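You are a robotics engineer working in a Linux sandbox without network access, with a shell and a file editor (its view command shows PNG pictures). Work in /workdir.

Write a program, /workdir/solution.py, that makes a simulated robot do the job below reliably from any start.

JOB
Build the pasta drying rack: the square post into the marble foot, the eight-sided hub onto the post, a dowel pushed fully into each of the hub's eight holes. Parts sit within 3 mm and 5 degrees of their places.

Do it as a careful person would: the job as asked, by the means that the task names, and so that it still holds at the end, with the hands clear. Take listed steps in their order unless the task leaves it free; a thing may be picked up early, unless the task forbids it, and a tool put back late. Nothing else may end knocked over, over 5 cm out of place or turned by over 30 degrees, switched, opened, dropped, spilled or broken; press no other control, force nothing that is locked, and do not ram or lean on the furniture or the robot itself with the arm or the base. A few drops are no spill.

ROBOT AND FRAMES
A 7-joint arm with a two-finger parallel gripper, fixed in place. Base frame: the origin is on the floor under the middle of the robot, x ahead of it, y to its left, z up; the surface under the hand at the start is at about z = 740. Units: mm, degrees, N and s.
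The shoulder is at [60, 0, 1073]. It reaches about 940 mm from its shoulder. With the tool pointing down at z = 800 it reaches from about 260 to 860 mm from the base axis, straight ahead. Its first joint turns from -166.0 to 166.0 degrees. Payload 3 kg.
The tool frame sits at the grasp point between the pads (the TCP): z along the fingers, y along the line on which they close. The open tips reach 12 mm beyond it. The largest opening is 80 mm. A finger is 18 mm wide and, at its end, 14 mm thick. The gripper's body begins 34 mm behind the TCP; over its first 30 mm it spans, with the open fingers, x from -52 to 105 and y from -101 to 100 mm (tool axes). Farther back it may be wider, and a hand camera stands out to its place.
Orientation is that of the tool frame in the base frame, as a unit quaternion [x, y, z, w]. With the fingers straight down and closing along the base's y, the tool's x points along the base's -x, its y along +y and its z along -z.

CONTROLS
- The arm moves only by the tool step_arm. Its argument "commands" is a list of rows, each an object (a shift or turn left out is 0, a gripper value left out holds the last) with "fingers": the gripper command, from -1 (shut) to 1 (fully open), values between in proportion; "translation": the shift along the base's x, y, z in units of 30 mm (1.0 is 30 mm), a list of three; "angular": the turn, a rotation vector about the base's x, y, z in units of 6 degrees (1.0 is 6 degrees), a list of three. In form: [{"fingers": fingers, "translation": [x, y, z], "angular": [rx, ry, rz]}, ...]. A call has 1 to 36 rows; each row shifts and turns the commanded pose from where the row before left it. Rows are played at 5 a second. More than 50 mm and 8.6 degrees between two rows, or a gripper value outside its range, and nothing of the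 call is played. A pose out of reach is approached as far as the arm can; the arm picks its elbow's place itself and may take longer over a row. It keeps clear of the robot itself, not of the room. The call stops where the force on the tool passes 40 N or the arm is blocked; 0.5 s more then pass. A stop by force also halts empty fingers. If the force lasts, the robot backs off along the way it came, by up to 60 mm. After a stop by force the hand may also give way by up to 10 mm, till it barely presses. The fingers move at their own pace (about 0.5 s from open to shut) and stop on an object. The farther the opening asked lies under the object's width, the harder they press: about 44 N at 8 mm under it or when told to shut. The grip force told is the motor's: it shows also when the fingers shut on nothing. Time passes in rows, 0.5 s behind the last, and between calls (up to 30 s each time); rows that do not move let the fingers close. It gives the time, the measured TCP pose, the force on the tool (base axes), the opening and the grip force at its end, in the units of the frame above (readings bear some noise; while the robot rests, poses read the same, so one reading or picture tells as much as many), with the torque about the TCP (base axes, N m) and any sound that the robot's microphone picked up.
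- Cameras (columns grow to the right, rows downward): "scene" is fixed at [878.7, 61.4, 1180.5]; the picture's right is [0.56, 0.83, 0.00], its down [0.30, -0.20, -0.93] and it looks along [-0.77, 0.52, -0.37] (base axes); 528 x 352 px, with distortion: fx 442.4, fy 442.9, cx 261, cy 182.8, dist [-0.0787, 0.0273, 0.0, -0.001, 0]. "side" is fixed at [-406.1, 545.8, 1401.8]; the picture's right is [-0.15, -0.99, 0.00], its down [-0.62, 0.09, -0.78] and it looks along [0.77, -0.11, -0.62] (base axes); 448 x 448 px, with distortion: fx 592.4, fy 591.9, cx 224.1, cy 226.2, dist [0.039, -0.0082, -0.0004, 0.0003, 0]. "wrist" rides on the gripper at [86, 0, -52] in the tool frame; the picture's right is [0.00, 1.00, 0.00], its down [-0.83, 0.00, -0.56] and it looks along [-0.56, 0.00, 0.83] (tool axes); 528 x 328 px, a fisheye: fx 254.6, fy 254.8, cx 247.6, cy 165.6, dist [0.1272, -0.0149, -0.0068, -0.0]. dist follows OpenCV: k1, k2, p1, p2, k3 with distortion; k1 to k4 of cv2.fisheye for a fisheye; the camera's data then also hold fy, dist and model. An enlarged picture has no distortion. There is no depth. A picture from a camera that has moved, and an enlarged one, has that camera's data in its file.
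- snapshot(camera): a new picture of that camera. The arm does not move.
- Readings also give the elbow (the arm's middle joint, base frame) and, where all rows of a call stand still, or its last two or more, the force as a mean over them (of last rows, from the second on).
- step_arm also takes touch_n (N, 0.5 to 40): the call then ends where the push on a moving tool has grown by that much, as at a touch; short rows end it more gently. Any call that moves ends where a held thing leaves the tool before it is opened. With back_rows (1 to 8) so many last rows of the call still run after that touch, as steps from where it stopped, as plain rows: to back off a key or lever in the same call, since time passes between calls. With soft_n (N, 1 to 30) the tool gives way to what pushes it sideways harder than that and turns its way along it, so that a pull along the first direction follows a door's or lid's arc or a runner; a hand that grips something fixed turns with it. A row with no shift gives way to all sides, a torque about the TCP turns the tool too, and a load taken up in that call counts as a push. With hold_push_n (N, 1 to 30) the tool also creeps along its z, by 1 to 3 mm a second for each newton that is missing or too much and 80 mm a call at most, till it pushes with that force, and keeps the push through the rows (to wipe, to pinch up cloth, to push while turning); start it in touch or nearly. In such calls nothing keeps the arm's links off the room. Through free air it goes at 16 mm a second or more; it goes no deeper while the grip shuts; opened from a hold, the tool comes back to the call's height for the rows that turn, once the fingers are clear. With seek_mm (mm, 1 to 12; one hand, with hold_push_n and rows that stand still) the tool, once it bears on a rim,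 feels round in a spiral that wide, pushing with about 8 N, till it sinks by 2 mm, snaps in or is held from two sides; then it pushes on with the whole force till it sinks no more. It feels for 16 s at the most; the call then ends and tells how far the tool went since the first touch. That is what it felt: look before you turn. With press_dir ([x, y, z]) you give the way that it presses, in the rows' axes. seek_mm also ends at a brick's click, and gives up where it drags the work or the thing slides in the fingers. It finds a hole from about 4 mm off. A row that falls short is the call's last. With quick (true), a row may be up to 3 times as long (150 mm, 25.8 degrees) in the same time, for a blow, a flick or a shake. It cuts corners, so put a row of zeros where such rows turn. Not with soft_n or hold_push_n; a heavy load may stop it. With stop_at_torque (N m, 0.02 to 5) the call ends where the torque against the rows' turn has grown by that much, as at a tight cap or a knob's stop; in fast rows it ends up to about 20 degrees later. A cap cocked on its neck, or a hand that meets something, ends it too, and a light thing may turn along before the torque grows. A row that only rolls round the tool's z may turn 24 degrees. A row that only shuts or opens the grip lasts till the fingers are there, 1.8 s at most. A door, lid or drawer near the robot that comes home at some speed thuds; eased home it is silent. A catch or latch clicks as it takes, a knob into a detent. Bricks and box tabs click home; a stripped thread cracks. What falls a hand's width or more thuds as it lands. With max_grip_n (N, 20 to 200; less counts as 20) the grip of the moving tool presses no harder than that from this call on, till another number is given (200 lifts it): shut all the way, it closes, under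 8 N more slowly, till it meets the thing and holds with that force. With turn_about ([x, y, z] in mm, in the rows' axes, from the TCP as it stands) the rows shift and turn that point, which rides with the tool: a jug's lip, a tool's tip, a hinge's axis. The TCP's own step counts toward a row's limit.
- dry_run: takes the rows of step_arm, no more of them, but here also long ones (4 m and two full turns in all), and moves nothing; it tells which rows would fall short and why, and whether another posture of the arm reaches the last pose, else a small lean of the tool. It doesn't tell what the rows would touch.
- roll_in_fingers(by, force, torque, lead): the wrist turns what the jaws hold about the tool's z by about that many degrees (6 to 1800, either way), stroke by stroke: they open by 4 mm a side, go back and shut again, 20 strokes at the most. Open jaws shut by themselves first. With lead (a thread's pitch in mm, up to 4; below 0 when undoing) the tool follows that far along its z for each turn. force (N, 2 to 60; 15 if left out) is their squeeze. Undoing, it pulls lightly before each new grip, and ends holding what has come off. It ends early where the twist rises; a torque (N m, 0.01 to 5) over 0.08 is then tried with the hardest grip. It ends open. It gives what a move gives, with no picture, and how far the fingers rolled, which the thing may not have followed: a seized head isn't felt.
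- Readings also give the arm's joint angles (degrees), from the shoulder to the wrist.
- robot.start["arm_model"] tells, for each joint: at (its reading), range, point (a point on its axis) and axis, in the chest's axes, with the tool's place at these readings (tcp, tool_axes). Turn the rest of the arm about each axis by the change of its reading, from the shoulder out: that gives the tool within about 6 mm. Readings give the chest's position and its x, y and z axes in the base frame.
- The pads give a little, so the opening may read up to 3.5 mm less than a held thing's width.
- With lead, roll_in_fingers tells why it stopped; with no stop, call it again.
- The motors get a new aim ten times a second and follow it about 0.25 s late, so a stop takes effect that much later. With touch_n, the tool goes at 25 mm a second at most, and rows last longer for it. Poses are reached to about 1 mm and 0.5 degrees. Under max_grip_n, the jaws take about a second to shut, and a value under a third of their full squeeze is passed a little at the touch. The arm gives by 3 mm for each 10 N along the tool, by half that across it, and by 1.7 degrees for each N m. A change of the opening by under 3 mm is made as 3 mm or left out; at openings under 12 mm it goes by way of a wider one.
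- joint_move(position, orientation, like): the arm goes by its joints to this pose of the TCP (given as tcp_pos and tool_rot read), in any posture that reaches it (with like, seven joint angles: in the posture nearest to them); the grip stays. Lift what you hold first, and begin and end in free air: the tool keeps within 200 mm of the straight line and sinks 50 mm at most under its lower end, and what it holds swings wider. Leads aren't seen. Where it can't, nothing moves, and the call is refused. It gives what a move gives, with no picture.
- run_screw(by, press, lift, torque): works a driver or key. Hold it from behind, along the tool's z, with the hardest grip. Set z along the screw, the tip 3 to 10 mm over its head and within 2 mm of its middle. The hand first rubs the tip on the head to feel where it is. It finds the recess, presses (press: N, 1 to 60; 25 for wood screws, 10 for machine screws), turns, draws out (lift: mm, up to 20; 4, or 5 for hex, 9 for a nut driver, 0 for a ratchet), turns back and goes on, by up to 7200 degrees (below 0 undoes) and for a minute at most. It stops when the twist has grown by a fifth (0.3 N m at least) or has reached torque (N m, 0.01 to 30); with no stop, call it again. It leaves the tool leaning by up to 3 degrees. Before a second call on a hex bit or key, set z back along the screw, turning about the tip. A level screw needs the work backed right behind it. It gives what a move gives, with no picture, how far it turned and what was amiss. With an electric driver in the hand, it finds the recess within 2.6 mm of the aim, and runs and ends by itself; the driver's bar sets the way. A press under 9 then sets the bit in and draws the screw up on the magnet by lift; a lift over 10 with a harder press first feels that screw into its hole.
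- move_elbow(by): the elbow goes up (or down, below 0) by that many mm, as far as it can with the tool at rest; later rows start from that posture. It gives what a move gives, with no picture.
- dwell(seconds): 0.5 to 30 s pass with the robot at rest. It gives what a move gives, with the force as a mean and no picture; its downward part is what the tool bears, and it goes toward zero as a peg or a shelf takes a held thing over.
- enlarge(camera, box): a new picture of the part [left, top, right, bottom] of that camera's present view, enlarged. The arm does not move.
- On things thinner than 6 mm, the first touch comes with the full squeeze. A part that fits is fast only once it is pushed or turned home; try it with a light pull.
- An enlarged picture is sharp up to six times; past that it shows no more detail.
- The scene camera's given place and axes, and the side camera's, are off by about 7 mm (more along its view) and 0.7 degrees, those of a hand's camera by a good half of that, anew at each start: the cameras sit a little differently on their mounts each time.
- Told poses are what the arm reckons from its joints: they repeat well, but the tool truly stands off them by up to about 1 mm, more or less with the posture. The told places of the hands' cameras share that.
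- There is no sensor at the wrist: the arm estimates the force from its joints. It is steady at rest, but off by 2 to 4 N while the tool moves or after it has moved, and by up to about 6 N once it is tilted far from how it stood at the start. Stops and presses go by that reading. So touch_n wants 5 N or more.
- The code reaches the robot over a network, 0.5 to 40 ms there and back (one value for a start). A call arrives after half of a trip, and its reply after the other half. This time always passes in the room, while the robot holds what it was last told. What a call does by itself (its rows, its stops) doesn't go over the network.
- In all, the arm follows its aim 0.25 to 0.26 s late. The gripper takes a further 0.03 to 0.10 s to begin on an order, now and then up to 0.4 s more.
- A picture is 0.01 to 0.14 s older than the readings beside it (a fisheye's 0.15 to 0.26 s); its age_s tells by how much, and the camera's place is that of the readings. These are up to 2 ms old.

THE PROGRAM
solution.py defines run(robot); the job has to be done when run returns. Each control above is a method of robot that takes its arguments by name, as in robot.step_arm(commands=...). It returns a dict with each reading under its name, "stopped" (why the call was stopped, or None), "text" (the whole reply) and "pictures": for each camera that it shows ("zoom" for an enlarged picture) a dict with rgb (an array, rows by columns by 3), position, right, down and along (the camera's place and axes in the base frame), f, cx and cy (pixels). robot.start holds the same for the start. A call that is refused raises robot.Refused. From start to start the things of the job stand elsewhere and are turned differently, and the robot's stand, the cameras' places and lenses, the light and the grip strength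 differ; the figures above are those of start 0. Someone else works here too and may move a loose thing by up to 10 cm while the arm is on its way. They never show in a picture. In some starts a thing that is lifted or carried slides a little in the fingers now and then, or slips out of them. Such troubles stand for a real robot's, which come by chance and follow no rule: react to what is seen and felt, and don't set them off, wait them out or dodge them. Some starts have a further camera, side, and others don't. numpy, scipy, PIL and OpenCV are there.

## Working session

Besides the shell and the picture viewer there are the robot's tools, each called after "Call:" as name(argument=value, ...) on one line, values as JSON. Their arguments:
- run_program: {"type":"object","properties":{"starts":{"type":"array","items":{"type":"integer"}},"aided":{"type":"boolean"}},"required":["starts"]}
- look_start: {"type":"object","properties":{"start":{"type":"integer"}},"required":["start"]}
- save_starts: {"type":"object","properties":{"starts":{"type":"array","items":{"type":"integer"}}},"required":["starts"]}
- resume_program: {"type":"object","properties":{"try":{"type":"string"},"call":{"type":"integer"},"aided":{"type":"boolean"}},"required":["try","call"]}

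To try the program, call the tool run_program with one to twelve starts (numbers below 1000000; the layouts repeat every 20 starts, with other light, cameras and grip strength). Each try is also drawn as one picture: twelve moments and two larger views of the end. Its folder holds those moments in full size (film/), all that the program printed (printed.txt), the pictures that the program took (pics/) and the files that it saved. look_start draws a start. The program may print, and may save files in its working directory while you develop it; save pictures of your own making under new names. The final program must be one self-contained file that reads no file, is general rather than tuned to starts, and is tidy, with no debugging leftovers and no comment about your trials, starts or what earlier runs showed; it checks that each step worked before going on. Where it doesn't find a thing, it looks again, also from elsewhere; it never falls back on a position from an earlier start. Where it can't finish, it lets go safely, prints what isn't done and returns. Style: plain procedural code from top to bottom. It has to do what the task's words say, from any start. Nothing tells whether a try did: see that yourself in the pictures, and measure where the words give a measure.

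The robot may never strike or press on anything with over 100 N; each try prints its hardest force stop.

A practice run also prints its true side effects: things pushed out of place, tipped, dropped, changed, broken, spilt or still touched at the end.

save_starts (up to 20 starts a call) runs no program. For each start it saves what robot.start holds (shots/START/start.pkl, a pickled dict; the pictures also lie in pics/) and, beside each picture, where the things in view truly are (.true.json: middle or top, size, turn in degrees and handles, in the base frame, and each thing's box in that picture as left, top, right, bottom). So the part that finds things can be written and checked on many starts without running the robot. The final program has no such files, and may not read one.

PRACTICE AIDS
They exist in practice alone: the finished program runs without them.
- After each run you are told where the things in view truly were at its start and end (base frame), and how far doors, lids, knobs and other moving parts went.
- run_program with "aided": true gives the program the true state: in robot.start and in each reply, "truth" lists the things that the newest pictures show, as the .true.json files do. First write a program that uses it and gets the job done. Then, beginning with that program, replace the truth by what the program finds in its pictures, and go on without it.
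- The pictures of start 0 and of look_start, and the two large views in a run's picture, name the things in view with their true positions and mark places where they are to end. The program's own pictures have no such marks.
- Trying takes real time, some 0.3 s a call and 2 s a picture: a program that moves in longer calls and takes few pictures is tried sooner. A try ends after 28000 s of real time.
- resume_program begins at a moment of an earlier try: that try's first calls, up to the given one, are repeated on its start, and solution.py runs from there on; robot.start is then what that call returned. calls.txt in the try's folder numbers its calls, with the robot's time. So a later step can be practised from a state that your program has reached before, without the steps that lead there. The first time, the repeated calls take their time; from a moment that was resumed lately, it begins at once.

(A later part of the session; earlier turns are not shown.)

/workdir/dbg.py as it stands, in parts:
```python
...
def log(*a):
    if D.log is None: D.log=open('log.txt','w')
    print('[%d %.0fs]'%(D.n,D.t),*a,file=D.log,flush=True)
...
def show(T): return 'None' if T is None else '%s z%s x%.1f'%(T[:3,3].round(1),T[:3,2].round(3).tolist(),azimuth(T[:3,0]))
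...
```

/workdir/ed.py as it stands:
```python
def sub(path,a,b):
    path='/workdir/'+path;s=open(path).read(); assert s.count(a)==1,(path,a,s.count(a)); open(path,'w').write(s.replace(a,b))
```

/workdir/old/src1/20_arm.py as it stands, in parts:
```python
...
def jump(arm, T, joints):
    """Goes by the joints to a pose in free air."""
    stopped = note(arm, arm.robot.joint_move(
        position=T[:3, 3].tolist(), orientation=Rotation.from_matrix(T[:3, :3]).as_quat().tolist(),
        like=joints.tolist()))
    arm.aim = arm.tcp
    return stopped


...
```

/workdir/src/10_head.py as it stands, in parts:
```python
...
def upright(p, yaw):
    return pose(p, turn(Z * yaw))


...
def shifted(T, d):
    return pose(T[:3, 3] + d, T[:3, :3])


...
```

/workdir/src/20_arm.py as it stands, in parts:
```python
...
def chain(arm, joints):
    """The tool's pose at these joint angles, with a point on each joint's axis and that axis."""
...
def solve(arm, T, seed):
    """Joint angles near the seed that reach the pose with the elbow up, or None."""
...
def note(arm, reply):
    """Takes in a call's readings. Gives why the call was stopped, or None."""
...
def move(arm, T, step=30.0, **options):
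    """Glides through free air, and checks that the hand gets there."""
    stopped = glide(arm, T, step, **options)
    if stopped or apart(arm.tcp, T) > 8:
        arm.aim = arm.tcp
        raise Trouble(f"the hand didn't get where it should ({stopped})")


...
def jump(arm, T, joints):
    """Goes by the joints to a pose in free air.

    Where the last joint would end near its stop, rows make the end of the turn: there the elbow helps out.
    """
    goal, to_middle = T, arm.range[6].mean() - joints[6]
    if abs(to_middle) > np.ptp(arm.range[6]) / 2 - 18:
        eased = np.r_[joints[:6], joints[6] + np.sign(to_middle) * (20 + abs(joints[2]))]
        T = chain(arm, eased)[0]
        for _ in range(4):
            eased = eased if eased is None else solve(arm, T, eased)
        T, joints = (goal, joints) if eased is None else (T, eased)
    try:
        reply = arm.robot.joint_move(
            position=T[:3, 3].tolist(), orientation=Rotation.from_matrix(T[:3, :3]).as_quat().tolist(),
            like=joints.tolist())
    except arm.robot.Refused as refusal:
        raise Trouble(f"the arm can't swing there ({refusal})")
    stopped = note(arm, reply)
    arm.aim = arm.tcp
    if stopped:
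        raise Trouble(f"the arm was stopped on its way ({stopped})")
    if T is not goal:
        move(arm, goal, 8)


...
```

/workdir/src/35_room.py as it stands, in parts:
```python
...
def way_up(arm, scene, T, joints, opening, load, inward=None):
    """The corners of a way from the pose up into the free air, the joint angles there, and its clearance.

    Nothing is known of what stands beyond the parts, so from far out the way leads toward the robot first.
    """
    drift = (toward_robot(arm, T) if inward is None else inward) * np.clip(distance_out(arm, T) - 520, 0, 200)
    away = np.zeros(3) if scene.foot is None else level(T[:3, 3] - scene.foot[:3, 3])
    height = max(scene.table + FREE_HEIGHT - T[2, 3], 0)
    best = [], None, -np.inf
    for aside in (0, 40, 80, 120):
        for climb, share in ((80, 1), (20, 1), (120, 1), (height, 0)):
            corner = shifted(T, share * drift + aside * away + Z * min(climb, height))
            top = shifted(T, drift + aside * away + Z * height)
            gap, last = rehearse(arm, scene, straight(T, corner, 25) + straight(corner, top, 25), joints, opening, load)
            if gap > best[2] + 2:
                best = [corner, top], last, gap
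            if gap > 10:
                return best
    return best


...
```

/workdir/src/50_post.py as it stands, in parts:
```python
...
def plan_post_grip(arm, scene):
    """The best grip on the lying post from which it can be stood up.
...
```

```bash
cd /workdir; cat src/60_hub.py src/70_dowels.py src/80_run.py
```

```text
# ---------------------------------------------------------------- the hub

KNOB_GRIP = Z * 69.0


def look_at_held_hub(arm):
    """Measures how the hub hangs between the pads. Gives the picture."""
    view = load_views(arm, [HUB.beads[:, :3]], 16)[0]
    T = arm.tcp @ arm.load.held
    swings = [turned(T, arm.tcp[:3, 1] * angle, arm.tcp[:3, 3]) for angle in (0, -3, 3, -6, 6, -9, 9)]
    T, _ = best_shift(view, hub_edges, swings, level_grid(6, 1.5) @ arm.tcp[:3, [0, 2, 1]].T, 1.0)
    update_load(arm, *fit([view], hub_edges, T, 3, 3, (2.0, 1.2, 0.7, 0.5, 0.3), KNOB_GRIP))
    return view


def pick_hub(arm, scene):
    """Takes the hub by its knob, with the camera low enough to see which way the square collar is turned."""
    inward = azimuth(toward_robot(arm, scene.hub))
    set_fingers(arm, HUB.opening)
    for tilt, side in product((18, 8), (0, 30, -30, 60, -60, 90, -90, 135, -135, 180)):
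        grip = pose(place(scene.hub, KNOB_GRIP), hanging(inward + side, tilt))
        merit = best_posture(arm, scene, [backed(grip, 80), grip], HUB.opening, but=scene.hub)[1]
        if merit > 18 and visit(arm, scene, [backed(grip, 80)]):
            break
    else:
        raise Trouble("the hub stands where the hand can't grip it")
    hub = scene.hub = measure(arm, HUB, scene.hub)
    grip = pose(place(hub, KNOB_GRIP), grip[:3, :3])
    grasp(arm, HUB, grip, inverse(grip) @ hub)
    scene.hub = None
    move(arm, shifted(arm.aim, Z * 70), 10)
    view = look_at_held_hub(arm)
    arm.load.held = max((arm.load.held @ upright((0, 0, 0), yaw) for yaw in (0, 45)),
                        key=lambda held: agreement([view], collar_edges, arm.tcp @ held, 0.5, 10))


def look_at_post_top(arm, scene, above, joints):
    """Measures the standing post past the held hub, from either side."""
    top, views = ends(scene.post, POST_LENGTH)[0], []
    for side in (75, -75):
        T = shifted(above, level(above[:3, 1]) * side)
        gap, there = rehearse(arm, scene, straight(above, T), joints, arm.opening, arm.load)
        if gap > 5:
            travel(arm, scene, T, there)
            views.append(close_view(arm, np.array([top, top - Z * 60]), 28))
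    if not views or any(view is None for view in views):
        raise Trouble("there is no room to look at the post")
    T, _ = best_shift(views[0], post_edges, [scene.post], level_grid(9, 1.5), 1.0)
    T = along_ray(views[0], views[-1], POST, T, top, (0,)) if len(views) > 1 else T
    T, quality = fit(views, post_edges, T, 3, (1, 1, 3), pivot=-Z * POST_LENGTH / 2)
    if quality < 0.6:
        raise Trouble("the post isn't where it was")
    scene.post = T


def mount_hub(arm, scene):
    """Sets the held hub onto the post and presses both home."""
    def hand_at(quarter, gap):
        return shifted(on_post(scene.post, quarter), Z * (HUB_SOCKET + gap)) @ inverse(arm.load.held)

    plans = [best_posture(arm, scene, [hand_at(k, 40), hand_at(k, -HUB_SOCKET)], HUB.opening) for k in range(4)]
    quarter = max(range(4), key=lambda k: plans[k][1] - 8 * hand_at(k, 0)[:3, 2] @ toward_robot(arm, scene.post))
    if plans[quarter][0] is None:
        raise Trouble("the hub can't be taken to the post in this grip")
    look_at_post_top(arm, scene, hand_at(quarter, 30), plans[quarter][0])
    move(arm, hand_at(quarter, 30), 15)
    look_at_held_hub(arm)
    if seat(arm, on_post(scene.post, quarter), HUB_SOCKET) > 8:
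        move(arm, shifted(arm.aim, Z * 45), 5)
        arm.load.held = arm.load.held @ upright((0, 0, 0), 45)
        raise Trouble("the hub didn't go onto the post")
    move(arm, shifted(arm.aim, Z * 2), 2)
    scene.hub, scene.hub_on = arm.tcp @ arm.load.held, True
    set_fingers(arm, HUB.opening)
    move(arm, backed(arm.aim, 80), 10)
    scene.hub = measure(arm, HUB, scene.hub)
    if abs(scene.hub[2, 3] - scene.table - HUB_ON_POST) > 2.5:
        press_hub(arm, scene)


def press_hub(arm, scene):
    """Takes the hub by its knob again, from just above it, and presses harder."""
    grip = pose(place(scene.hub, KNOB_GRIP), arm.aim[:3, :3])
    grasp(arm, HUB, grip, inverse(grip) @ scene.hub)
    press_down(arm, 30, 4)
    move(arm, shifted(arm.aim, Z * 4), 2)
    set_fingers(arm, HUB.opening)
    move(arm, backed(arm.aim, 80), 10)
    scene.hub = measure(arm, HUB, scene.hub)
    if scene.hub[2, 3] - scene.table - HUB_ON_POST > 3.5:
        print("The hub or the post stays a little high.")


# ---------------------------------------------------------------- the dowels

# The ways to hold a dowel, as its pitch in the hand and the length from its tip to the pads. The camera sees the
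# tip best in the first; the later ones lean the wrist over the hub and so reach the far holes.
DOWEL_HOLDS = ((-8, 54), (0, 54), (8, 54), (14, 56), (20, 62), (26, 72), (30, 84))
SAG = 2.5


def dowel_in_hand(pitch, length, depth=6.0):
    return bar_in_hand(pitch, DOWEL_LENGTH / 2 - length, depth)


def plan_insertion(arm, scene, hole, held):
    """The pose from which to look at the hub before this hole is filled, its posture, and its merit."""
    near, home = (in_hole(scene.hub, hole, depth) @ inverse(held) for depth in (-10, HOLE_DEPTH + 5))
    best = None, None, -np.inf
    if hand_clearance(home, DOWEL.opening, None, obstacles(scene), scene.table) > 3:
        for side in (58, -58):
            look = pose(place(scene.hub, Z * (HOLE_HEIGHT + 75)) + level(near[:3, 1]) * side, near[:3, :3])
            joints, merit = best_posture(arm, scene, [look, shifted(near, Z * 65), near, home], DOWEL.opening)
            if merit > best[2]:
                best = look, joints, merit
    return best


def open_holes(scene):
    """The empty holes. Those that face the loose dowels come last, since their dowels will be in the hand's way."""
    return sorted((hole for hole in range(8) if hole not in scene.filled),
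                  key=lambda hole: -min([apart(in_hole(scene.hub, hole), T) for T in scene.loose] + [np.inf]))


def plan_dowel_grip(arm, scene, dowel, hold):
    """The best grip that gives this hold on the dowel, or None. The hand keeps near the foot, where it is free."""
    beads, plans = obstacles(scene, dowel), []
    for sign, lean, depth in product((1, -1), (12, 8, 4, 0, -8), (6, 8, 10)):
        plan = bar_grip(arm, dowel, sign, lean, dowel_in_hand(*hold, depth))
        gap = hand_clearance(plan.grip, DOWEL.opening, None, beads, scene.table)
        if gap > 0.5:
            plans.append((3 * min(gap, 3) + 0.3 * lean - depth - 0.1 * apart(plan.grip, scene.foot)
                          - 8 * sum(apart(plan.grip, T) < 3 for T in scene.tried), plan))
    for _, plan in sorted(plans, key=lambda item: -item[0]):
        if can_follow(arm, scene, DOWEL, plan):
            return plan
    return None


def plan_dowel(arm, scene):
    """Chooses the next hole, the dowel for it, the farthest first, and the grip."""
    for hole in open_holes(scene):
        merits = {hold: plan_insertion(arm, scene, hole, dowel_in_hand(*hold))[2] for hold in DOWEL_HOLDS}
        holds = sorted((hold for hold in DOWEL_HOLDS if merits[hold] > -np.inf),
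                       key=lambda hold: 0.2 * hold[0] - min(merits[hold], 16))
        for hold, dowel in product(holds[:3], sorted(scene.loose, key=lambda T: -distance_out(arm, T))):
            plan = plan_dowel_grip(arm, scene, dowel, hold)
            if plan:
                return hole, plan
    raise Trouble("no dowel lies where the hand can grip it")


def pick_dowel(arm, scene):
    """Picks up a dowel. Gives the hole that it is meant for."""
    for _ in range(3):
        hole, plan = plan_dowel(arm, scene)
        dowel = close_in(arm, scene, DOWEL, plan)
        others = [T for T in scene.loose if T is not plan.bar]
        scene.loose = others + [dowel]
        if apart(dowel, plan.bar) < 4:
            break
    scene.tried.append(plan.grip)
    grasp(arm, DOWEL, dowel @ inverse(plan.bar) @ plan.grip, plan.held)
    scene.loose = others
    move(arm, shifted(arm.aim, Z * 40), 8)
    rise(arm, scene, plan.inward)
    return hole


def push_in(arm, scene, hole, limit):
    """Pushes the held dowel along the hole bit by bit, till the rack pushes back. Gives its depth then.

    The rack tips at little more than the limit (N), so the force is read at rest after each bit.
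    """
    out = in_hole(scene.hub, hole)[:3, 2]
    forces = [arm.force @ out]
    while depth_in(scene.hub, hole, arm.tcp @ arm.load.held) < HOLE_DEPTH + 7 and len(forces) < 30:
        move(arm, shifted(arm.aim, -out * 2.5), 1.25)
        forces.append(arm.force @ out)
        free = np.median(forces[:-2] or forces[:1])
        if forces[-1] - free > 1.5 * limit or min(forces[-2:]) - free > limit:
            break
    return depth_in(scene.hub, hole, arm.tcp @ arm.load.held)


def release_dowel(arm, scene, hole):
    move(arm, shifted(arm.aim, in_hole(scene.hub, hole)[:3, 2]), 1)
    scene.filled[hole] = in_hole(np.eye(4), hole)
    set_fingers(arm, DOWEL.opening + 4)
    move(arm, shifted(arm.aim, Z * 65), 12)


def insert_dowel(arm, scene, first_choice):
    """Pushes the held dowel into a hole. If it meets the rim, it aims a little higher or lower."""
    for hole in sorted(open_holes(scene), key=lambda hole: hole != first_choice):
        look, joints, _ = plan_insertion(arm, scene, hole, arm.load.held)
        if look is not None:
            break
    else:
        raise Trouble("no hole can be reached in this grip")

    def hand_at(gap, higher):
        return shifted(in_hole(scene.hub, hole, -gap), Z * higher) @ inverse(arm.load.held)

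    for higher in (0.0, 1.3, -1.3, 2.6, -2.6):
        travel(arm, scene, look, joints)
        scene.hub = measure(arm, HUB, scene.hub, spokes(scene))
        move(arm, hand_at(12, 65), 20)
        move(arm, hand_at(12, higher), 5, touch_n=8)
        look_at_held_bar(arm)
        move(arm, hand_at(10, higher), 3)
        steer(arm, [hand_at(gap, higher) for gap in (8, 6, 4, 2)], 1)
        if push_in(arm, scene, hole, 3.0) > HOLE_DEPTH - 8:
            return release_dowel(arm, scene, hole)
        move(arm, hand_at(12, higher), 3)
        move(arm, hand_at(12, 65), 15)
    raise Trouble("the dowel doesn't go into its hole")


def push_home(arm, scene, hole):
    """Takes hold of a dowel that isn't fully in its hole, and pushes it again."""
    dowel = scene.hub @ scene.filled[hole]
    set_fingers(arm, DOWEL.opening + 4)
    for hold in DOWEL_HOLDS:
        grip = dowel @ inverse(dowel_in_hand(*hold))
        path = [shifted(grip, Z * 65), grip, shifted(grip, -dowel[:3, 2] * 10)]
        joints, merit = best_posture(arm, scene, path, arm.opening, but=dowel)
        if merit > 0:
            travel(arm, scene, path[0], joints)
            grasp(arm, DOWEL, grip, dowel_in_hand(*hold))
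            push_in(arm, scene, hole, 4.0)
            return release_dowel(arm, scene, hole)


def look_at_holes(arm, scene, holes):
    """Notes, from above the rack, which of these holes have a dowel, and how it sits."""
    for hole in holes:
        mouth = place(in_hole(scene.hub, hole, 0), -Z * DOWEL_LENGTH / 2)
        guess = turned(in_hole(scene.hub, hole), -in_hole(scene.hub, hole)[:3, 1] * -SAG, mouth)
        view = screened(view_of(arm, DOWEL, guess, 22), beads_at(HUB, scene.hub))
        scene.filled.pop(hole, None)
        if view is not None:
            swings = [turned(guess, Z * angle, mouth) for angle in np.arange(-4, 4.1, 0.5)]
            T, _ = best_shift(view, dowel_edges, swings, np.zeros((1, 3)), 1.0)
            T, quality = fit_bar([view], DOWEL, T, (0.02, 0.5, 4), (2, 0.02, 0.01), inverse(T)[:3] @ np.r_[mouth, 1])
            if quality > 0.5 and distance_to_segment(mouth, *ends(T, DOWEL_LENGTH)) < 3:
                scene.filled[hole] = inverse(scene.hub) @ T


def inspect_rack(arm, scene, holes):
    """Looks down on the rack, to see where it stands now and how these holes are filled."""
    for _ in lookouts(arm, scene, scene.hub[:3, 3], scene.hub[2, 3]):
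        scene.hub = measure(arm, HUB, scene.hub, spokes(scene))
        return look_at_holes(arm, scene, holes)
    raise Trouble("the rack can't be seen from above")


def short_holes(scene):
    """The holes whose dowels aren't fully in."""
    return [hole for hole, T in scene.filled.items() if depth_in(np.eye(4), hole, T) < HOLE_DEPTH - 1.6]


# ---------------------------------------------------------------- the job

def first_guess(robot):
    """Where the work is likely to be: where the room's camera looks."""
    camera = robot.start["pictures"]["scene"]
    eye, along = np.array(camera["position"]), np.array(camera["along"])
    return eye + along * np.clip((TABLE + 120 - eye[2]) / min(along[2], -0.1), 300, 1500)


def survey(arm, scene):
    """Finds where the parts are and how far the rack is built."""
    spot = first_guess(arm.robot) if scene.foot is None else scene.foot[:3, 3]
    holds = arm.load.part if arm.load else None
    if scene.hub_on:
        found = search(arm, scene, HUB, spot, scene.table + HUB_ON_POST, 1, [scene.hub])
        scene.hub_on, scene.filled = bool(found), {}
        if found:
            scene.hub = found[0]
            scene.foot = upright(np.r_[scene.hub[:2, 3], scene.table], azimuth(scene.hub[:3, 0]))
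            look_at_holes(arm, scene, range(8))
    if scene.post_stands and not scene.hub_on:
        found = search(arm, scene, STAND, spot, scene.table, 1, [scene.foot])
        scene.post_stands, scene.foot = bool(found), (found + [scene.foot])[0]
    if scene.post_stands:
        scene.post = in_socket(scene.foot)
    else:
        scene.foot = find(arm, scene, FOOT, spot, scene.foot)
        if not arm.calibrated:
            calibrate(arm, scene)
    spot = scene.foot[:3, 3] + toward_robot(arm, scene.foot) * 60
    if not scene.post_stands and holds is not POST:
        scene.post = find(arm, scene, POST, spot, scene.post)
    if not scene.hub_on and holds is not HUB:
        scene.hub = find(arm, scene, HUB, spot, scene.hub)
    if len(scene.filled) < 8 and not holds:
        scene.loose = search(arm, scene, DOWEL, spot, scene.table, 8 - len(scene.filled), scene.loose)


def build(arm, scene):
    """Goes on with the job from where it stands."""
    if not scene.post_stands:
        if not arm.load:
            pick_post(arm, scene)
        stand_post(arm, scene)
    if not scene.hub_on:
        if not arm.load:
            pick_hub(arm, scene)
        mount_hub(arm, scene)
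    while len(scene.filled) < 8:
        if not arm.load and not scene.loose:
            raise Trouble("a dowel is missing")
        before = set(scene.filled)
        insert_dowel(arm, scene, None if arm.load else pick_dowel(arm, scene))
        inspect_rack(arm, scene, set(scene.filled) - before)
        if len(scene.filled) == len(before):
            raise Trouble("the dowel didn't stay in its hole")
    for pushes_left in (2, 1, 0):
        inspect_rack(arm, scene, range(8))
        if len(scene.filled) < 8:
            raise Trouble("a dowel is out of its hole")
        if not short_holes(scene) or not pushes_left:
            return
        for hole in short_holes(scene):
            push_home(arm, scene, hole)


def let_go(arm, scene):
    """Lays down what the hand holds and takes the hand clear."""
    try:
        if arm.load:
            put_back(arm, scene)
        rise(arm, scene)
    except Trouble as trouble:
        print(f"Couldn't get clear: {trouble}.")


def run(robot):
    arm = connect(robot)
    scene = SimpleNamespace(table=TABLE, foot=None, post=None, hub=None, loose=[], filled={}, tried=[],
                            post_stands=False, hub_on=False)
    for _ in range(12):
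        try:
            survey(arm, scene)
            build(arm, scene)
            break
        except Trouble as trouble:
            print(f"Trouble: {trouble}.")
        if arm.load:
            arm.load.failures += 1
            if arm.load.failures > 2:
                let_go(arm, scene)
    let_go(arm, scene)

    undone = [text for text, left in (
        ("the post isn't in the foot", not scene.post_stands), ("the hub isn't on the post", not scene.hub_on),
        (f"{8 - len(scene.filled)} holes have no dowel", len(scene.filled) < 8),
        (f"{len(short_holes(scene))} dowels may not be fully in", short_holes(scene))) if left]
    print("Not done: " + "; ".join(undone) + "." if undone else "The rack is built.")
```

```bash
cd /workdir; cat dbg.py mk.sh lib.py t4.py t7.py; ls runs
```

```text
# ======== DEBUG HARNESS (not part of the final program)
import pickle, os, time, traceback, functools
np.set_printoptions(precision=2,suppress=True,linewidth=200)
D=SimpleNamespace(n=0,pic=0,t=0,last=None,truth=[],arm=None,scene=None,log=None,draw=True,text='')
def log(*a):
    if D.log is None: D.log=open('log.txt','w')
    print('[%d %.0fs]'%(D.n,D.t),*a,file=D.log,flush=True)
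def draw(view,items,name):
    im=view.rgb.astype(np.uint8)[...,::-1].copy()
    for model,T in items:
        for u in expected_edges(view,model,T)[1]: cv2.circle(im,tuple(np.round(u*8).astype(int)),8,(0,255,0),-1,cv2.LINE_AA,3)
    D.pic+=1;cv2.imwrite('d%03d_%s.jpg'%(D.pic,name),im);return 'd%03d'%D.pic
def show(T): return 'None' if T is None else '%s z%s x%.1f'%(T[:3,3].round(1),T[:3,2].round(3).tolist(),azimuth(T[:3,0]))
class Proxy:
    def __init__(s,r): s.r=r;s.start=r.start;s.Refused=r.Refused
    def __getattr__(s,name):
        def call(**k):
            D.n+=1;rep=getattr(s.r,name)(**k);D.t=rep.get('t',D.t);D.text=rep.get('text','')
            if rep.get('truth'): D.truth=rep['truth']
            if rep.get('stopped'): log('   STOPPED',name,{a:b for a,b in k.items() if a!='commands'},rep['stopped'],'F',rep.get('wrist_force'),'tcp',rep.get('tcp_pos'))
            for l in D.text.split('\n'):
                if 'sound' in l.lower() or 'heard' in l.lower(): log('   ',l)
            if name=='joint_move': log('   jump',np.round(k['position']),'like',np.round(k['like']),'got',np.round(rep['joint angles']))
            return rep
        return call
def true_near(p):
    if not D.truth: return ''
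    t=min(D.truth,key=lambda t:np.linalg.norm(np.array(t['centre'])-p));return 'TRUE %s %s yaw %s tilt %s'%(t['name'][-5:],t['centre'],t['yaw'],t['tilt'])
def save_state(name):
    a={k:v for k,v in vars(D.arm).items() if k!='robot'}
    if a['load']: a['load']=SimpleNamespace(**{**vars(a['load']),'part':a['load'].part.name})
    pickle.dump((a,D.scene),open('state_%04d_%s.pkl'%(D.n,name),'wb'))
def wrap_fn(name,after=None,before=None):
    f=globals()[name]
    @functools.wraps(f)
    def g(*a,**k):
        if before: before(*a,**k)
        r=f(*a,**k)
        if after: after(r,*a,**k)
        return r
    globals()[name]=g
def drawn(tag):
    views,model,T,q=D.last
    return 'q %.2f '%q+(' '.join(draw(v,[(model,T)],tag) for v in views) if D.draw else '')
def install():
    def a_fit(r,views,model,*a,**k): D.last=(views,model,r[0],r[1])
    wrap_fn('fit',a_fit)
    wrap_fn('locate',lambda r,view,part,guess,slack:view is not None and log('  locate',part.name,show(r),'' if r is None else 'moved %s'%(r-guess)[:3,3].round(1),drawn(part.name[:4]),true_near(D.last[2][:3,3])))
    wrap_fn('close_in',lambda r,arm,scene,part,plan:log('  close_in',show(r),'moved',(r-plan.bar)[:3,3].round(1),drawn('close'),true_near(r[:3,3])),
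            lambda arm,scene,part,plan:log('  plan grip',show(plan.grip),'held',show(plan.held),'q',plan.joints.round(),'merit %.0f'%plan.merit))
    def b_load(arm,T,q):
        h=inverse(arm.tcp)@T;o=arm.load.held;L={'post':120,'dowel':-80,'hub':0}[arm.load.part.name]
        log('  in hand',arm.load.part.name,'tip',place(h,Z*L).round(2),'change',(place(h,Z*L)-place(o,Z*L)).round(2),'turn',difference(o,h)[1].round(2),'op',arm.opening,drawn('held'))
    wrap_fn('update_load',None,b_load)
    wrap_fn('grasp',lambda r,arm,part,grip,held:log('  grasped',part.name,'miss',*difference(grip,arm.tcp),'op',arm.opening,'F',arm.force,'q',arm.joints.round()))
    wrap_fn('solve_mount',lambda r,*a:log('  mount',r[0][:3,3],rotvec(r[0][:3,:3]),'foot',show(r[1]),'misfit %.2f'%r[2],true_near(r[1][:3,3])))
    wrap_fn('seat',lambda r,arm,*a:log('  seat left %.1f'%r,'F',arm.force))
    wrap_fn('press_down',lambda r,arm,*a,**k:log('  pressed',a,k,arm.tcp[:3,3],arm.force))
    wrap_fn('look_at_post_top',lambda r,arm,scene,*a:log('  post top',ends(scene.post,240)[0],show(scene.post),drawn('top'),true_near(scene.post[:3,3])))
    wrap_fn('pick_hub',lambda r,arm,scene:log('  collar',[round(agreement(D.last[0],collar_edges,arm.tcp@arm.load.held@upright((0,0,0),y),.5,10),2) for y in(0,45)],draw(D.last[0][0],[(collar_edges,arm.tcp@arm.load.held)],'collar')))
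    def a_move(r,arm,T,*a,**k):
        if getattr(D,'push',None) is not None:
            out,hub,hole=D.push;D.trace.append('%.0f:%.1f'%(depth_in(hub,hole,arm.tcp@arm.load.held),arm.force@out-D.f0))
    wrap_fn('move',a_move)
    def b_push(arm,scene,hole,limit):
        H=in_hole(scene.hub,hole,0);D.push=(H[:3,2],scene.hub,hole);D.trace=[];D.f0=arm.force@H[:3,2];D.tip=place(inverse(H)@arm.tcp@arm.load.held,-Z*80)+Z*80
    def a_push(r,arm,scene,hole,limit):
        D.push=None;log('  PUSH hole',hole,'dir %.0f'%wrap(azimuth(in_hole(scene.hub,hole)[:3,2])-azimuth(-toward_robot(arm,scene.hub))),'from',D.tip.round(1),'f0 %.1f'%D.f0,' '.join(D.trace),'-> %.1f'%r,'q',arm.joints.round())
    wrap_fn('push_in',a_push,b_push)
    def a_bar(r,views,part,T,ssd,*a,**k):
        if np.ndim(ssd) and ssd[0]==0.02: log('   spoke',show(r[0]),'%.2f'%r[1],drawn('spoke'),true_near(r[0][:3,3]))
    wrap_fn('fit_bar',a_bar)
    wrap_fn('look_at_holes',lambda r,arm,scene,holes:log('  holes',{h:round(depth_in(np.eye(4),h,T),1) for h,T in scene.filled.items()}))
    for name in('survey','pick_post','stand_post','pick_hub','mount_hub','pick_dowel','insert_dowel','inspect_rack','push_home','let_go'):
        def b(arm,scene,*a,name=name):
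            D.arm,D.scene=arm,scene;log('==',name,*a,'cpu %.0f'%time.process_time());save_state(name)
        wrap_fn(name,None,b)
    def init(self,*a): Exception.__init__(self,*a);log('!! TROUBLE',*a,[f.name for f in traceback.extract_stack()[-9:-1] if f.name!='g'])
    Trouble.__init__=init
def restore(robot,path):
    a,scene=pickle.load(open(path,'rb'));arm=SimpleNamespace(robot=robot,**a)
    if arm.load: arm.load.part={p.name:p for p in(POST,HUB,DOWEL)}[arm.load.part]
    return arm,scene
real_run=run
def run(robot):
    install();robot=Proxy(robot)
    path=open('/workdir/resume.txt').read().strip() if os.path.exists('/workdir/resume.txt') else ''
    if path:
        arm,scene=restore(robot,'/workdir/runs/'+path);D.n=int(path.split('state_')[1][:4])
        if 'EXPERIMENT' in globals(): return EXPERIMENT(arm,scene)
        g=globals();skip=['survey' not in path];real_survey=g['survey'];real_ns=SimpleNamespace
        g['connect']=lambda robot:arm
        def first_survey(a,s):
            if D.__dict__.setdefault('fresh',True): D.fresh=False;vars(s).update(vars(scene))
            if skip[0]: skip[0]=False
            else: real_survey(a,s)
        g['survey']=first_survey
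    real_run(robot)
#!/bin/bash
cat src/[1-8]*.py dbg.py "$@" > solution.py; python3 -m py_compile solution.py
import glob
exec(''.join(open(f).read() for f in sorted(glob.glob('/workdir/src/[1-8]*.py')))+open('/workdir/dbg.py').read())
from lib import *
from rect import truth
import time,sys
U=np.array([1,1,0])/2**.5;V=np.array([-1,1,0])/2**.5
pans={4:(590,-230),8:(490,-285),9:(638,-235),10:(540,-235),14:(590,-185),18:(635,-188),19:(637,-280)}
def world(i):
    st=pickle.load(open(f'shots/{i}/start.pkl','rb'));arm=connect(SimpleNamespace(start=st));t=truth(i)
    if 'whey pan' in t: o=np.array(t['whey pan'][0]['centre']);pu,pv=o@U,o@V
    else: pu,pv=pans[i]
    f,p,h=(t[n][0] for n in('marble foot','square post','eight-sided hub'))
    scene=SimpleNamespace(table=740.,foot=upright(f['centre'][:2]+[740],f['yaw']),hub=upright(h['centre'][:2]+[740],h['yaw']),post=pose(p['centre'],axes(heading(p['yaw']),Z)),loose=[pose(d['centre'],axes(heading(d['yaw']+90),Z)) for d in t['dowel']],filled=[])
    card=[[u,139+.571*(z-740),z] for u in range(263,480,12) for z in range(740,1002,9)]+[[345,v,z] for z in range(740,940,10) for v in np.arange(139+.571*(z-740),315-.3*(z-740),10)]+[[172,-15,z] for z in range(740,966,8)]
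    card=np.array([np.r_[(pu+u)*U+(pv+v)*V+Z*z,1] for u,v,z in card])
    return arm,scene,card,pu,pv
def cardgap(arm,scene,card,path,joints,op,load=None):
    g=1e9
    for T in path:
        joints=solve(arm,T,joints)
        if joints is None: return -999
        g=min(g,hand_clearance(T,op,load,card,0),arm_clearance(arm,joints,card,0))
    return round(g)
if __name__=='__main__':
  for i in range(20):
    arm,scene,card,pu,pv=world(i);t0=time.time()
    try: grip,joints,held,inward=plan_post_grip(arm,scene)
    except Trouble as e: print(i,e);continue
    H=backed(grip,80)
    corners,_,gap=way_up(arm,scene,H,joints,36,None,inward)
    g1=cardgap(arm,scene,card,straight(grip,H,20)+straight(H,corners[0],20)+straight(*corners,20),joints,36)
    post=scene.post;scene.post=None;load=SimpleNamespace(part=POST,held=held)
    L=shifted(grip,Z*70);c2,_,gap2=way_up(arm,scene,L,joints,24,load,inward)
    g2=cardgap(arm,scene,card,straight(grip,L,20)+straight(L,c2[0],20)+straight(*c2,20),joints,24,load)
    k,q=plan_standing(arm,scene,held);low=in_socket(scene.foot,k,49)@inverse(held)
    print(i,'lean %.0f tilt %.0f len %.0f depth %.1f'%(np.degrees(np.arcsin(abs(grip[2,1])))/1,np.degrees(np.arcsin(held[2,2])),120-inverse(held)[2,3],place(held,Z*inverse(held)[2,3])[2]),'tail v%+d'%np.sign(grip[:3,0]@V),'v %.0f'%(grip[:3,3]@V-pv),'stretch %.0f'%stretch_left(arm,grip),'gaps %.0f %.0f card'%(gap,gap2),g1,g2,'stand',q.round(),'dir %.0f'%wrap(azimuth(low[:3,2])-azimuth(-toward_robot(arm,low))),cardgap(arm,scene,card,[shifted(low,Z*z) for z in range(0,300,30)],q,24),'%.1fs'%(time.time()-t0))
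from t4 import *
import multiprocessing as mp
def one(i):
    arm,scene,card,pu,pv=world(i);t0=time.time();scene.filled={};scene.tried=[]
    try: p=plan_post_grip(arm,scene)
    except Trouble as e: return '%d %s'%(i,e)
    dt=time.time()-t0
    corners,_,gap=way_up(arm,scene,p.path[0],p.joints,40,None,p.inward)
    g1=cardgap(arm,scene,card,straight(p.path[0],p.path[1],10)+straight(p.path[1],p.path[2],10),p.joints,40)
    g0=cardgap(arm,scene,card,straight(p.path[0],corners[0],20)+straight(*corners,20),p.joints,40)
    own=hand_clearance(p.grip,40,None,obstacles(scene,scene.post),740)
    scene.post=None;load=SimpleNamespace(part=POST,held=p.held);grip=p.grip;held=p.held
    L=shifted(grip,Z*40);c2,_,gap2=way_up(arm,scene,L,p.joints,24,load,p.inward)
    g2=cardgap(arm,scene,card,straight(grip,L,10)+straight(L,c2[0],10)+straight(*c2,20),p.joints,24,load)
    k,q=plan_standing(arm,scene,held);low=in_socket(scene.foot,k)@inverse(held)
    return ' '.join(map(str,(i,'lean %.0f tilt %.0f len %.0f depth %.0f'%(np.degrees(np.arcsin(abs(grip[2,1]))),np.degrees(np.arcsin(held[2,2])),120-inverse(held)[2,3],place(held,Z*inverse(held)[2,3])[2]),'tail %+d'%np.sign(grip[:3,0]@V),'v %.0f'%(grip[:3,3]@V-pv),'stretch %.0f'%stretch_left(arm,grip),'own %.1f up %.0f %.0f card'%(own,gap,gap2),g0,g1,g2,'q',p.joints.round(),'stand',q.round(),'dir %.0f'%wrap(azimuth(low[:3,2])-azimuth(-toward_robot(arm,low))),cardgap(arm,scene,card,[shifted(low,Z*z) for z in range(0,300,30)],q,24),'%.1fs'%dt)))
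if __name__=='__main__':
    with mp.Pool(2) as p:
        for s in p.map(one,range(20)): print(s)
002_start1
003_start0
004_start0
005_start0
006_start0
007_start0
008_start0
009_start0
010_start0
011_start0
012_start0
013_start9
014_start0
015_start0
```

```bash
cd /workdir; ls runs/015_start0/*.pkl | head -3; cat > expj.py <<'EOF'

def EXPERIMENT(arm,scene):
    def tryj(q,name,like=True):
        q=np.array(q,float);T=chain(arm,q)[0];q0=arm.joints.round()
        try:
            k=dict(like=q.tolist()) if like else {}
            r=arm.robot.r.joint_move(position=T[:3,3].tolist(),orientation=Rotation.from_matrix(T[:3,:3]).as_quat().tolist(),**k)
            note(arm,r);arm.aim=arm.tcp
            log(name,'OK from',q0,'to',q.round(),'got',arm.joints.round(),'t',r['t'],T[:3,3].round());return True
        except arm.robot.Refused as e:
            log(name,'REFUSED from',q0,'to',q.round(),T[:3,3].round(),e);return False
    plan=plan_post_grip(arm,scene)
    corners,hj,gap=way_up(arm,scene,plan.path[0],plan.joints,40,None,plan.inward)
    log('high',hj.round(),show(corners[1]))
    home=np.array([75,-19,0,137,0,37,-180.])
    tryj(home,'home')
    for q7 in (115,100,90,75,60,45,30,0):
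        if tryj(np.r_[hj[:6],q7],'hj'): tryj(home,'back')
    for q7 in (115,100,90,75,60,45):
        if tryj(np.r_[home[:6],q7],'roll'): tryj(home,'back')
    tryj(np.r_[home[:6],-40],'mid')
    tryj(np.r_[hj[:6],100],'from mid')
    tryj(hj,'to hj')
    tryj(home,'back')
EOF
./mk.sh expj.py; echo 015_start0/state_0043_pick_post.pkl > resume.txt
```

```text
runs/015_start0/state_0000_survey.pkl
runs/015_start0/state_0043_pick_post.pkl
runs/015_start0/state_0046_survey.pkl
```

Call:
resume_program(try="015_start0", call=43, aided=true)

```text
start 0: the program ran to its end; ended at 145 s after 25 calls; force stops 0; side effects: none; picture: runs/016_start0/film.png
truly, at the start (base frame, mm): marble foot middle [235.0, 616.0, 767.0], turned -130.0 degrees; square post middle [430.0, 653.0, 752.0], turned -49.0 degrees; eight-sided hub middle [97.0, 537.0, 779.0], turned 43.0 degrees; dowel middle [259.0, 375.0, 758.0], turned 38.0 degrees; dowel middle [286.0, 395.0, 758.0], turned 38.0 degrees; dowel middle [313.0, 416.0, 758.0], turned 38.0 degrees; dowel middle [340.0, 437.0, 758.0], turned 38.0 degrees; dowel middle [367.0, 458.0, 758.0], turned 38.0 degrees; dowel middle [394.0, 479.0, 758.0], turned 38.0 degrees; dowel middle [421.0, 499.0, 758.0], turned 38.0 degrees; dowel middle [448.0, 520.0, 758.0], turned 38.0 degrees; dowel rest middle [354.0, 448.0, 749.0], turned -52.0 degrees; whey pan middle [474.0, 290.0, 751.0], turned 45.0 degrees
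truly, at the end (base frame, mm): marble foot middle [235.0, 616.0, 767.0], turned -130.0 degrees; square post middle [430.0, 653.0, 752.0], turned -49.0 degrees; eight-sided hub middle [97.0, 537.0, 779.0], turned 43.0 degrees; dowel middle [259.0, 375.0, 758.0], turned 38.0 degrees; dowel middle [286.0, 395.0, 758.0], turned 38.0 degrees; dowel middle [313.0, 416.0, 758.0], turned 38.0 degrees; dowel middle [340.0, 437.0, 758.0], turned 38.0 degrees; dowel middle [367.0, 458.0, 758.0], turned 38.0 degrees; dowel middle [394.0, 479.0, 758.0], turned 38.0 degrees; dowel middle [421.0, 499.0, 758.0], turned 38.0 degrees; dowel middle [448.0, 520.0, 758.0], turned 38.0 degrees; dowel rest middle [354.0, 448.0, 749.0], turned -52.0 degrees
truly, parts that move: brown mailer right inner wall turns from 90 (shut) to 0 (open) degrees: 0 at the start, 0 to 0 on the way, 0 at the end; brown mailer right wall top turns from 90 (shut) to 0 (open) degrees: 0 at the start, 0 to 0 on the way, 0 at the end; brown mailer right outer wall turns from 90 (shut) to 0 (open) degrees: -0 at the start, -0 to -0 on the way, -0 at the end; brown mailer right back ear turns from 90 (shut) to 0 (open) degrees: 0 at the start, 0 to 0 on the way, 0 at the end
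```

```bash
cd /workdir; cat runs/016_start0/log.txt
```

```text
[43 0s] high [ 158.   47. -106.  111.   45.   84.   93.] [ 206.1  523.5 1139.6] z[0.041, 0.033, -0.999] x129.5
[43 0s] home OK from [  74.   10.   -0.  105.   -0.   40. -180.] to [  75.  -19.    0.  137.    0.   37. -180.] got [  74.  -19.    1.  137.    0.   37. -180.] t 55.3 [ 194.  502. 1141.]
[43 0s] hj REFUSED from [  74.  -19.    1.  137.    0.   37. -180.] to [ 158.   47. -106.  111.   45.   84.  115.] [ 206.  524. 1140.] it found no way there; nothing moved
[43 0s] hj REFUSED from [  74.  -19.    1.  137.    0.   37. -180.] to [ 158.   47. -106.  111.   45.   84.  100.] [ 206.  523. 1140.] it found no way there; nothing moved
[43 0s] hj REFUSED from [  74.  -19.    1.  137.    0.   37. -180.] to [ 158.   47. -106.  111.   45.   84.   90.] [ 206.  523. 1140.] it found no way there; nothing moved
[43 0s] hj REFUSED from [  74.  -19.    1.  137.    0.   37. -180.] to [ 158.   47. -106.  111.   45.   84.   75.] [ 206.  523. 1140.] it found no way there; nothing moved
[43 0s] hj REFUSED from [  74.  -19.    1.  137.    0.   37. -180.] to [ 158.   47. -106.  111.   45.   84.   60.] [ 206.  523. 1140.] it found no way there; nothing moved
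[43 0s] hj REFUSED from [  74.  -19.    1.  137.    0.   37. -180.] to [ 158.   47. -106.  111.   45.   84.   45.] [ 206.  523. 1140.] it found no way there; nothing moved
[43 0s] hj REFUSED from [  74.  -19.    1.  137.    0.   37. -180.] to [ 158.   47. -106.  111.   45.   84.   30.] [ 206.  523. 1140.] it found no way there; nothing moved
[43 0s] hj REFUSED from [  74.  -19.    1.  137.    0.   37. -180.] to [ 158.   47. -106.  111.   45.   84.    0.] [ 206.  523. 1140.] it found no way there; nothing moved
[43 0s] roll OK from [  74.  -19.    1.  137.    0.   37. -180.] to [ 75. -19.   0. 137.   0.  37. 115.] got [ 70. -19.   4. 137.   2.  37. 114.] t 63.0 [ 194.  502. 1141.]
[43 0s] back OK from [ 70. -19.   4. 137.   2.  37. 114.] to [  75.  -19.    0.  137.    0.   37. -180.] got [  76.  -19.   -1.  137.   -0.   37. -180.] t 70.6 [ 194.  502. 1141.]
[43 0s] roll OK from [  76.  -19.   -1.  137.   -0.   37. -180.] to [ 75. -19.   0. 137.   0.  37. 100.] got [ 71. -19.   4. 137.   2.  37.  99.] t 77.8 [ 194.  502. 1141.]
[43 0s] back OK from [ 71. -19.   4. 137.   2.  37.  99.] to [  75.  -19.    0.  137.    0.   37. -180.] got [  76.  -19.   -1.  137.   -1.   37. -179.] t 85.1 [ 194.  502. 1141.]
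[43 0s] roll OK from [  76.  -19.   -1.  137.   -1.   37. -179.] to [ 75. -19.   0. 137.   0.  37.  90.] got [ 74. -19.   2. 137.   1.  37.  90.] t 92.1 [ 194.  502. 1141.]
[43 0s] back OK from [ 74. -19.   2. 137.   1.  37.  90.] to [  75.  -19.    0.  137.    0.   37. -180.] got [  77.  -19.   -2.  137.   -1.   37. -180.] t 99.2 [ 194.  502. 1141.]
[43 0s] roll OK from [  77.  -19.   -2.  137.   -1.   37. -180.] to [ 75. -19.   0. 137.   0.  37.  75.] got [ 75. -19.   0. 137.   0.  37.  75.] t 105.8 [ 194.  502. 1141.]
[43 0s] back OK from [ 75. -19.   0. 137.   0.  37.  75.] to [  75.  -19.    0.  137.    0.   37. -180.] got [  76.  -19.   -1.  137.   -0.   37. -180.] t 112.5 [ 194.  502. 1141.]
[43 0s] roll OK from [  76.  -19.   -1.  137.   -0.   37. -180.] to [ 75. -19.   0. 137.   0.  37.  60.] got [ 72. -19.   3. 137.   2.  37.  59.] t 118.9 [ 194.  502. 1141.]
[43 0s] back OK from [ 72. -19.   3. 137.   2.  37.  59.] to [  75.  -19.    0.  137.    0.   37. -180.] got [  76.  -19.   -1.  137.   -1.   37. -179.] t 125.2 [ 194.  502. 1141.]
[43 0s] roll OK from [  76.  -19.   -1.  137.   -1.   37. -179.] to [ 75. -19.   0. 137.   0.  37.  45.] got [ 74. -19.   1. 137.   0.  37.  45.] t 131.2 [ 194.  502. 1141.]
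[43 0s] back OK from [ 74. -19.   1. 137.   0.  37.  45.] to [  75.  -19.    0.  137.    0.   37. -180.] got [  76.  -19.   -0.  137.   -0.   37. -180.] t 137.2 [ 194.  502. 1141.]
[43 0s] mid OK from [  76.  -19.   -0.  137.   -0.   37. -180.] to [ 75. -19.   0. 137.   0.  37. -40.] got [ 71. -19.   3. 137.   2.  37. -41.] t 141.2 [ 194.  502. 1141.]
[43 0s] from mid REFUSED from [ 71. -19.   3. 137.   2.  37. -41.] to [ 158.   47. -106.  111.   45.   84.  100.] [ 206.  523. 1140.] it found no way there; nothing moved
[43 0s] to hj REFUSED from [ 71. -19.   3. 137.   2.  37. -41.] to [ 158.   47. -106.  111.   45.   84.   93.] [ 206.  523. 1140.] it found no way there; nothing moved
[43 0s] back OK from [ 71. -19.   3. 137.   2.  37. -41.] to [  75.  -19.    0.  137.    0.   37. -180.] got [  76.  -19.   -1.  137.   -0.   37. -180.] t 145.2 [ 194.  502. 1141.]
```

```bash
cd /workdir; rm resume.txt; python3 - <<'EOF'
from ed import sub
sub('src/20_arm.py','''    """Goes by the joints to a pose in free air.

    Where the last joint would end near its stop, rows make the end of the turn: there the elbow helps out.
    """
    goal, to_middle = T, arm.range[6].mean() - joints[6]
    if abs(to_middle) > np.ptp(arm.range[6]) / 2 - 18:
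        eased = np.r_[joints[:6], joints[6] + np.sign(to_middle) * (20 + abs(joints[2]))]
        T = chain(arm, eased)[0]
        for _ in range(4):
            eased = eased if eased is None else solve(arm, T, eased)
        T, joints = (goal, joints) if eased is None else (T, eased)
''','''    """Goes by the joints to a pose in free air."""
''')
sub('src/20_arm.py','''    if T is not goal:
        move(arm, goal, 8)
''','')
sub('src/35_room.py','''    Nothing is known of what stands beyond the parts, so from far out the way leads toward the robot first.
    """
''','''    Nothing is known of what stands beyond the parts, so from far out the way leads toward the robot first.
    On it the last joint turns away from its stop.
    """
    roll = np.clip(joints[6], *(arm.range[6] + [28, -35])) - joints[6]
''')
sub('src/35_room.py','''            corner = shifted(T, share * drift + aside * away + Z * min(climb, height))
            top = shifted(T, drift + aside * away + Z * height)
''','''            corner = shifted(T, share * drift + aside * away + Z * min(climb, height))
            corner = corner @ upright((0, 0, 0), roll * share * np.linalg.norm(drift) / 200)
            top = shifted(T, drift + aside * away + Z * height) @ upright((0, 0, 0), roll)
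''')
s=open('t7.py').read()
s=s.replace("corners,_,gap=way_up","corners,hj,gap=way_up").replace("c2,_,gap2","c2,hj2,gap2").replace("'stand',q.round()","'hi',hj.round(),hj2.round(),'stand',q.round()")
open('t7.py','w').write(s)
EOF
nproc; OMP_NUM_THREADS=1 python3 t7.py
```

```text
2
0 lean 6 tilt 0 len 180 depth 9 tail +1 v 348 stretch 45 own 5.5 up 37 32 card 72 10 6 q [ 80.  42. -13.  96.  10.  37. 112.] hi [ 77.  -6.  -0. 116.  -4.  65. 100.] [ 73.   3.   0. 106.  -4.  66.  96.] stand [ 104.   11.  -23.  132. -141.   57.  -19.] dir -24 213 9.0s
1 lean 12 tilt 0 len 150 depth 12 tail -1 v 355 stretch 16 own 4.5 up 42 24 card 89 33 26 q [ 51.  45.  -1.  92.  -2.  32. -81.] hi [ 54. -11.   0. 124.  -3.  55. -78.] [ 52.   4.   0. 106.  -2.  58. -80.] stand [21. 44. 21. 89. 76. 84. 50.] dir 77 77 0.6s
2 lean 6 tilt 0 len 135 depth 9 tail -1 v 369 stretch 16 own 5.5 up 30 24 card 102 36 32 q [ 69.  45.  -1.  88.  -3.  41. -64.] hi [ 77.  -5.   0. 116.  -4.  65. -55.] [ 73.   7.   0. 100.  -3.  67. -60.] stand [ 56.  31.   0. 110. 105.  78.  38.] dir 56 103 0.9s
3 lean 6 tilt 0 len 150 depth 9 tail +1 v 405 stretch 24 own 5.5 up 38 25 card 119 56 52 q [ 69.  43.  -3.  92.   1.  38. 104.] hi [ 72.  -9.   0. 120.  -2.  63.  91.] [ 69.   4.   0. 105.  -2.  65.  88.] stand [  85.   19.   -1.  126. -126.   67.  -28.] dir -37 258 2.7s
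4 lean 3 tilt 10 len 212 depth 9 tail +1 v 382 stretch 57 own 5.7 up 47 25 card 140 73 58 q [ 73.  39. -11. 101.  -6.  41. 109.] hi [ 69.  -6.   0. 116. -11.  71.  87.] [ 67.  -2.   0. 111. -11.  71.  86.] stand [36. 28. 16. 99. 70. 87. 54.] dir 82 107 2.9s
5 lean 6 tilt 0 len 120 depth 9 tail -1 v 400 stretch 17 own 5.5 up 33 34 card 114 48 45 q [ 67.  45.  -1.  89.  -2.  40. -69.] hi [ 74.  -7.   0. 118.  -3.  64. -62.] [ 70.   6.   0. 102.  -3.  66. -66.] stand [  86.   21.   -5.  127. -138.   64.  -19.] dir -28 245 0.9s
6 lean 6 tilt 0 len 120 depth 9 tail -1 v 332 stretch 38 own 5.5 up 45 40 card 66 11 7 q [ 54.  41.  -1.  96.  -2.  37. -75.] hi [ 58.  -9.   0. 120.  -2.  63. -71.] [ 56.   1.   0. 108.  -2.  65. -73.] stand [ 22.  33.  21. 112.  83.  82.  38.] dir 71 112 1.5s
7 lean 6 tilt 0 len 165 depth 9 tail +1 v 349 stretch 29 own 5.5 up 33 20 card 84 23 19 q [ 69.  43.  -7.  93.   5.  38. 108.] hi [ 70.  -8.   0. 118.  -3.  64.  95.] [ 67.   4.   0. 105.  -3.  66.  91.] stand [  77.   17.   -1.  125. -136.   60.  -25.] dir -29 202 3.2s
8 lean 3 tilt 10 len 152 depth 9 tail +1 v 352 stretch 138 own 5.7 up 51 21 card 89 30 22 q [ 65.  27.  -8. 121. -13.  31. 107.] hi [ 59.  -8.  -0. 118. -11.  68.  79.] [ 58.  -8.   0. 119. -11.  68.  78.] stand [ 27.  21.  14. 118.  71.  87.  41.] dir 81 67 2.0s
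9 lean 15 tilt 0 len 150 depth 15 tail -1 v 328 stretch 6 own 6.1 up 56 29 card 65 12 5 q [ 56.  46.  -1.  89.  -2.  29. -81.] hi [ 58.  -9.   0. 123.  -3.  51. -78.] [ 57.   6.   0. 105.  -3.  54. -80.] stand [  72.   22.   -4.  120. -150.   54.  -17.] dir -19 210 0.4s
10 lean 6 tilt 0 len 120 depth 9 tail -1 v 390 stretch 75 own 5.5 up 32 26 card 104 39 35 q [ 64.  36.  -1. 105.  -3.  33. -65.] hi [ 69.  -8.   0. 119.  -3.  64. -60.] [ 68.  -4.   0. 114.  -3.  64. -62.] stand [ 27.  31.  21. 115.  86.  80.  36.] dir 68 89 1.5s
11 lean 6 tilt 0 len 120 depth 9 tail -1 v 356 stretch 87 own 5.5 up 49 42 card 70 5 3 q [ 71.  35.  -1. 108.  -3.  32. -64.] hi [ 76.  -8.   0. 119.  -3.  64. -59.] [ 75.  -6.   0. 116.  -3.  64. -60.] stand [ 39.  25.  19. 124.  91.  80.  32.] dir 63 105 1.8s
12 lean 9 tilt 0 len 120 depth 12 tail -1 v 396 stretch 17 own 6.7 up 32 22 card 115 49 45 q [ 70.  45.  -1.  91.  -3.  36. -72.] hi [ 75.  -9.   0. 121.  -4.  60. -67.] [ 72.   5.   0. 104.  -3.  62. -70.] stand [ 60.  29.   0. 115. 117.  71.  32.] dir 45 122 0.7s
13 lean 15 tilt 0 len 135 depth 15 tail -1 v 354 stretch 7 own 2.1 up 46 25 card 85 29 20 q [ 59.  46.  -1.  89.  -3.  29. -79.] hi [ 61.  -9.   0. 123.  -4.  51. -76.] [ 59.   6.   0. 105.  -3.  54. -78.] stand [29. 49. 22. 83. 73. 84. 52.] dir 78 70 0.4s
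14 lean 6 tilt 0 len 165 depth 9 tail +1 v 384 stretch 21 own 5.5 up 40 17 card 98 34 31 q [ 64.  44.  -0.  92.  -1.  39. 101.] hi [ 68. -10.   0. 121.  -2.  63.  88.] [ 66.   4.   0. 105.  -1.  65.  86.] stand [  78.   18.   -1.  124. -136.   60.  -26.] dir -29 212 1.4s
15 lean 18 tilt 0 len 195 depth 15 tail -1 v 317 stretch 11 own 4.3 up 54 29 card 75 25 23 q [ 61.  46.  -3.  91.  -6.  26. -70.] hi [ 65.  -9.   0. 124.  -8.  49. -66.] [ 62.   6.   0. 106.  -7.  51. -69.] stand [  72.   19.   -2.  116. -159.   47.  -15.] dir -13 210 0.3s
16 lean 6 tilt 0 len 165 depth 9 tail +1 v 368 stretch 64 own 5.5 up 42 26 card 88 22 17 q [ 73.  38.  -8. 103.   5.  34. 108.] hi [ 72.  -8.  -0. 119.  -3.  64.  94.] [ 70.  -2.   0. 112.  -3.  64.  92.] stand [ 36.  35.  17. 101.  73.  94.  46.] dir 84 66 7.1s
17 lean 6 tilt 0 len 120 depth 9 tail -1 v 344 stretch 36 own 5.5 up 42 27 card 82 27 23 q [ 60.  42.  -1.  95.  -3.  38. -66.] hi [ 67.  -7.   0. 118.  -3.  64. -59.] [ 64.   3.   0. 106.  -3.  66. -62.] stand [ 26.  29.  21. 118.  89.  79.  34.] dir 65 139 0.9s
18 lean 12 tilt 0 len 120 depth 12 tail -1 v 350 stretch 6 own 4.1 up 54 16 card 89 31 23 q [ 62.  47.  -1.  88.  -3.  34. -76.] hi [ 65.  -8.   0. 121.  -4.  56. -72.] [ 63.   7.   0. 103.  -3.  59. -74.] stand [51. 43. -1. 91. 98. 83. 45.] dir 64 76 0.7s
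19 lean 12 tilt 0 len 165 depth 12 tail +1 v 369 stretch 12 own 4.1 up 45 19 card 94 30 23 q [55. 45. -1. 91. -1. 32. 96.] hi [ 57. -10.   0. 123.  -2.  55.  86.] [ 56.   5.   0. 106.  -1.  58.  85.] stand [  68.   19.   -4.  121. -151.   53.  -17.] dir -18 206 0.5s
```

```bash
cd /workdir; ./mk.sh; echo 015_start0/state_0043_pick_post.pkl > resume.txt
```

```text
(no output)
```

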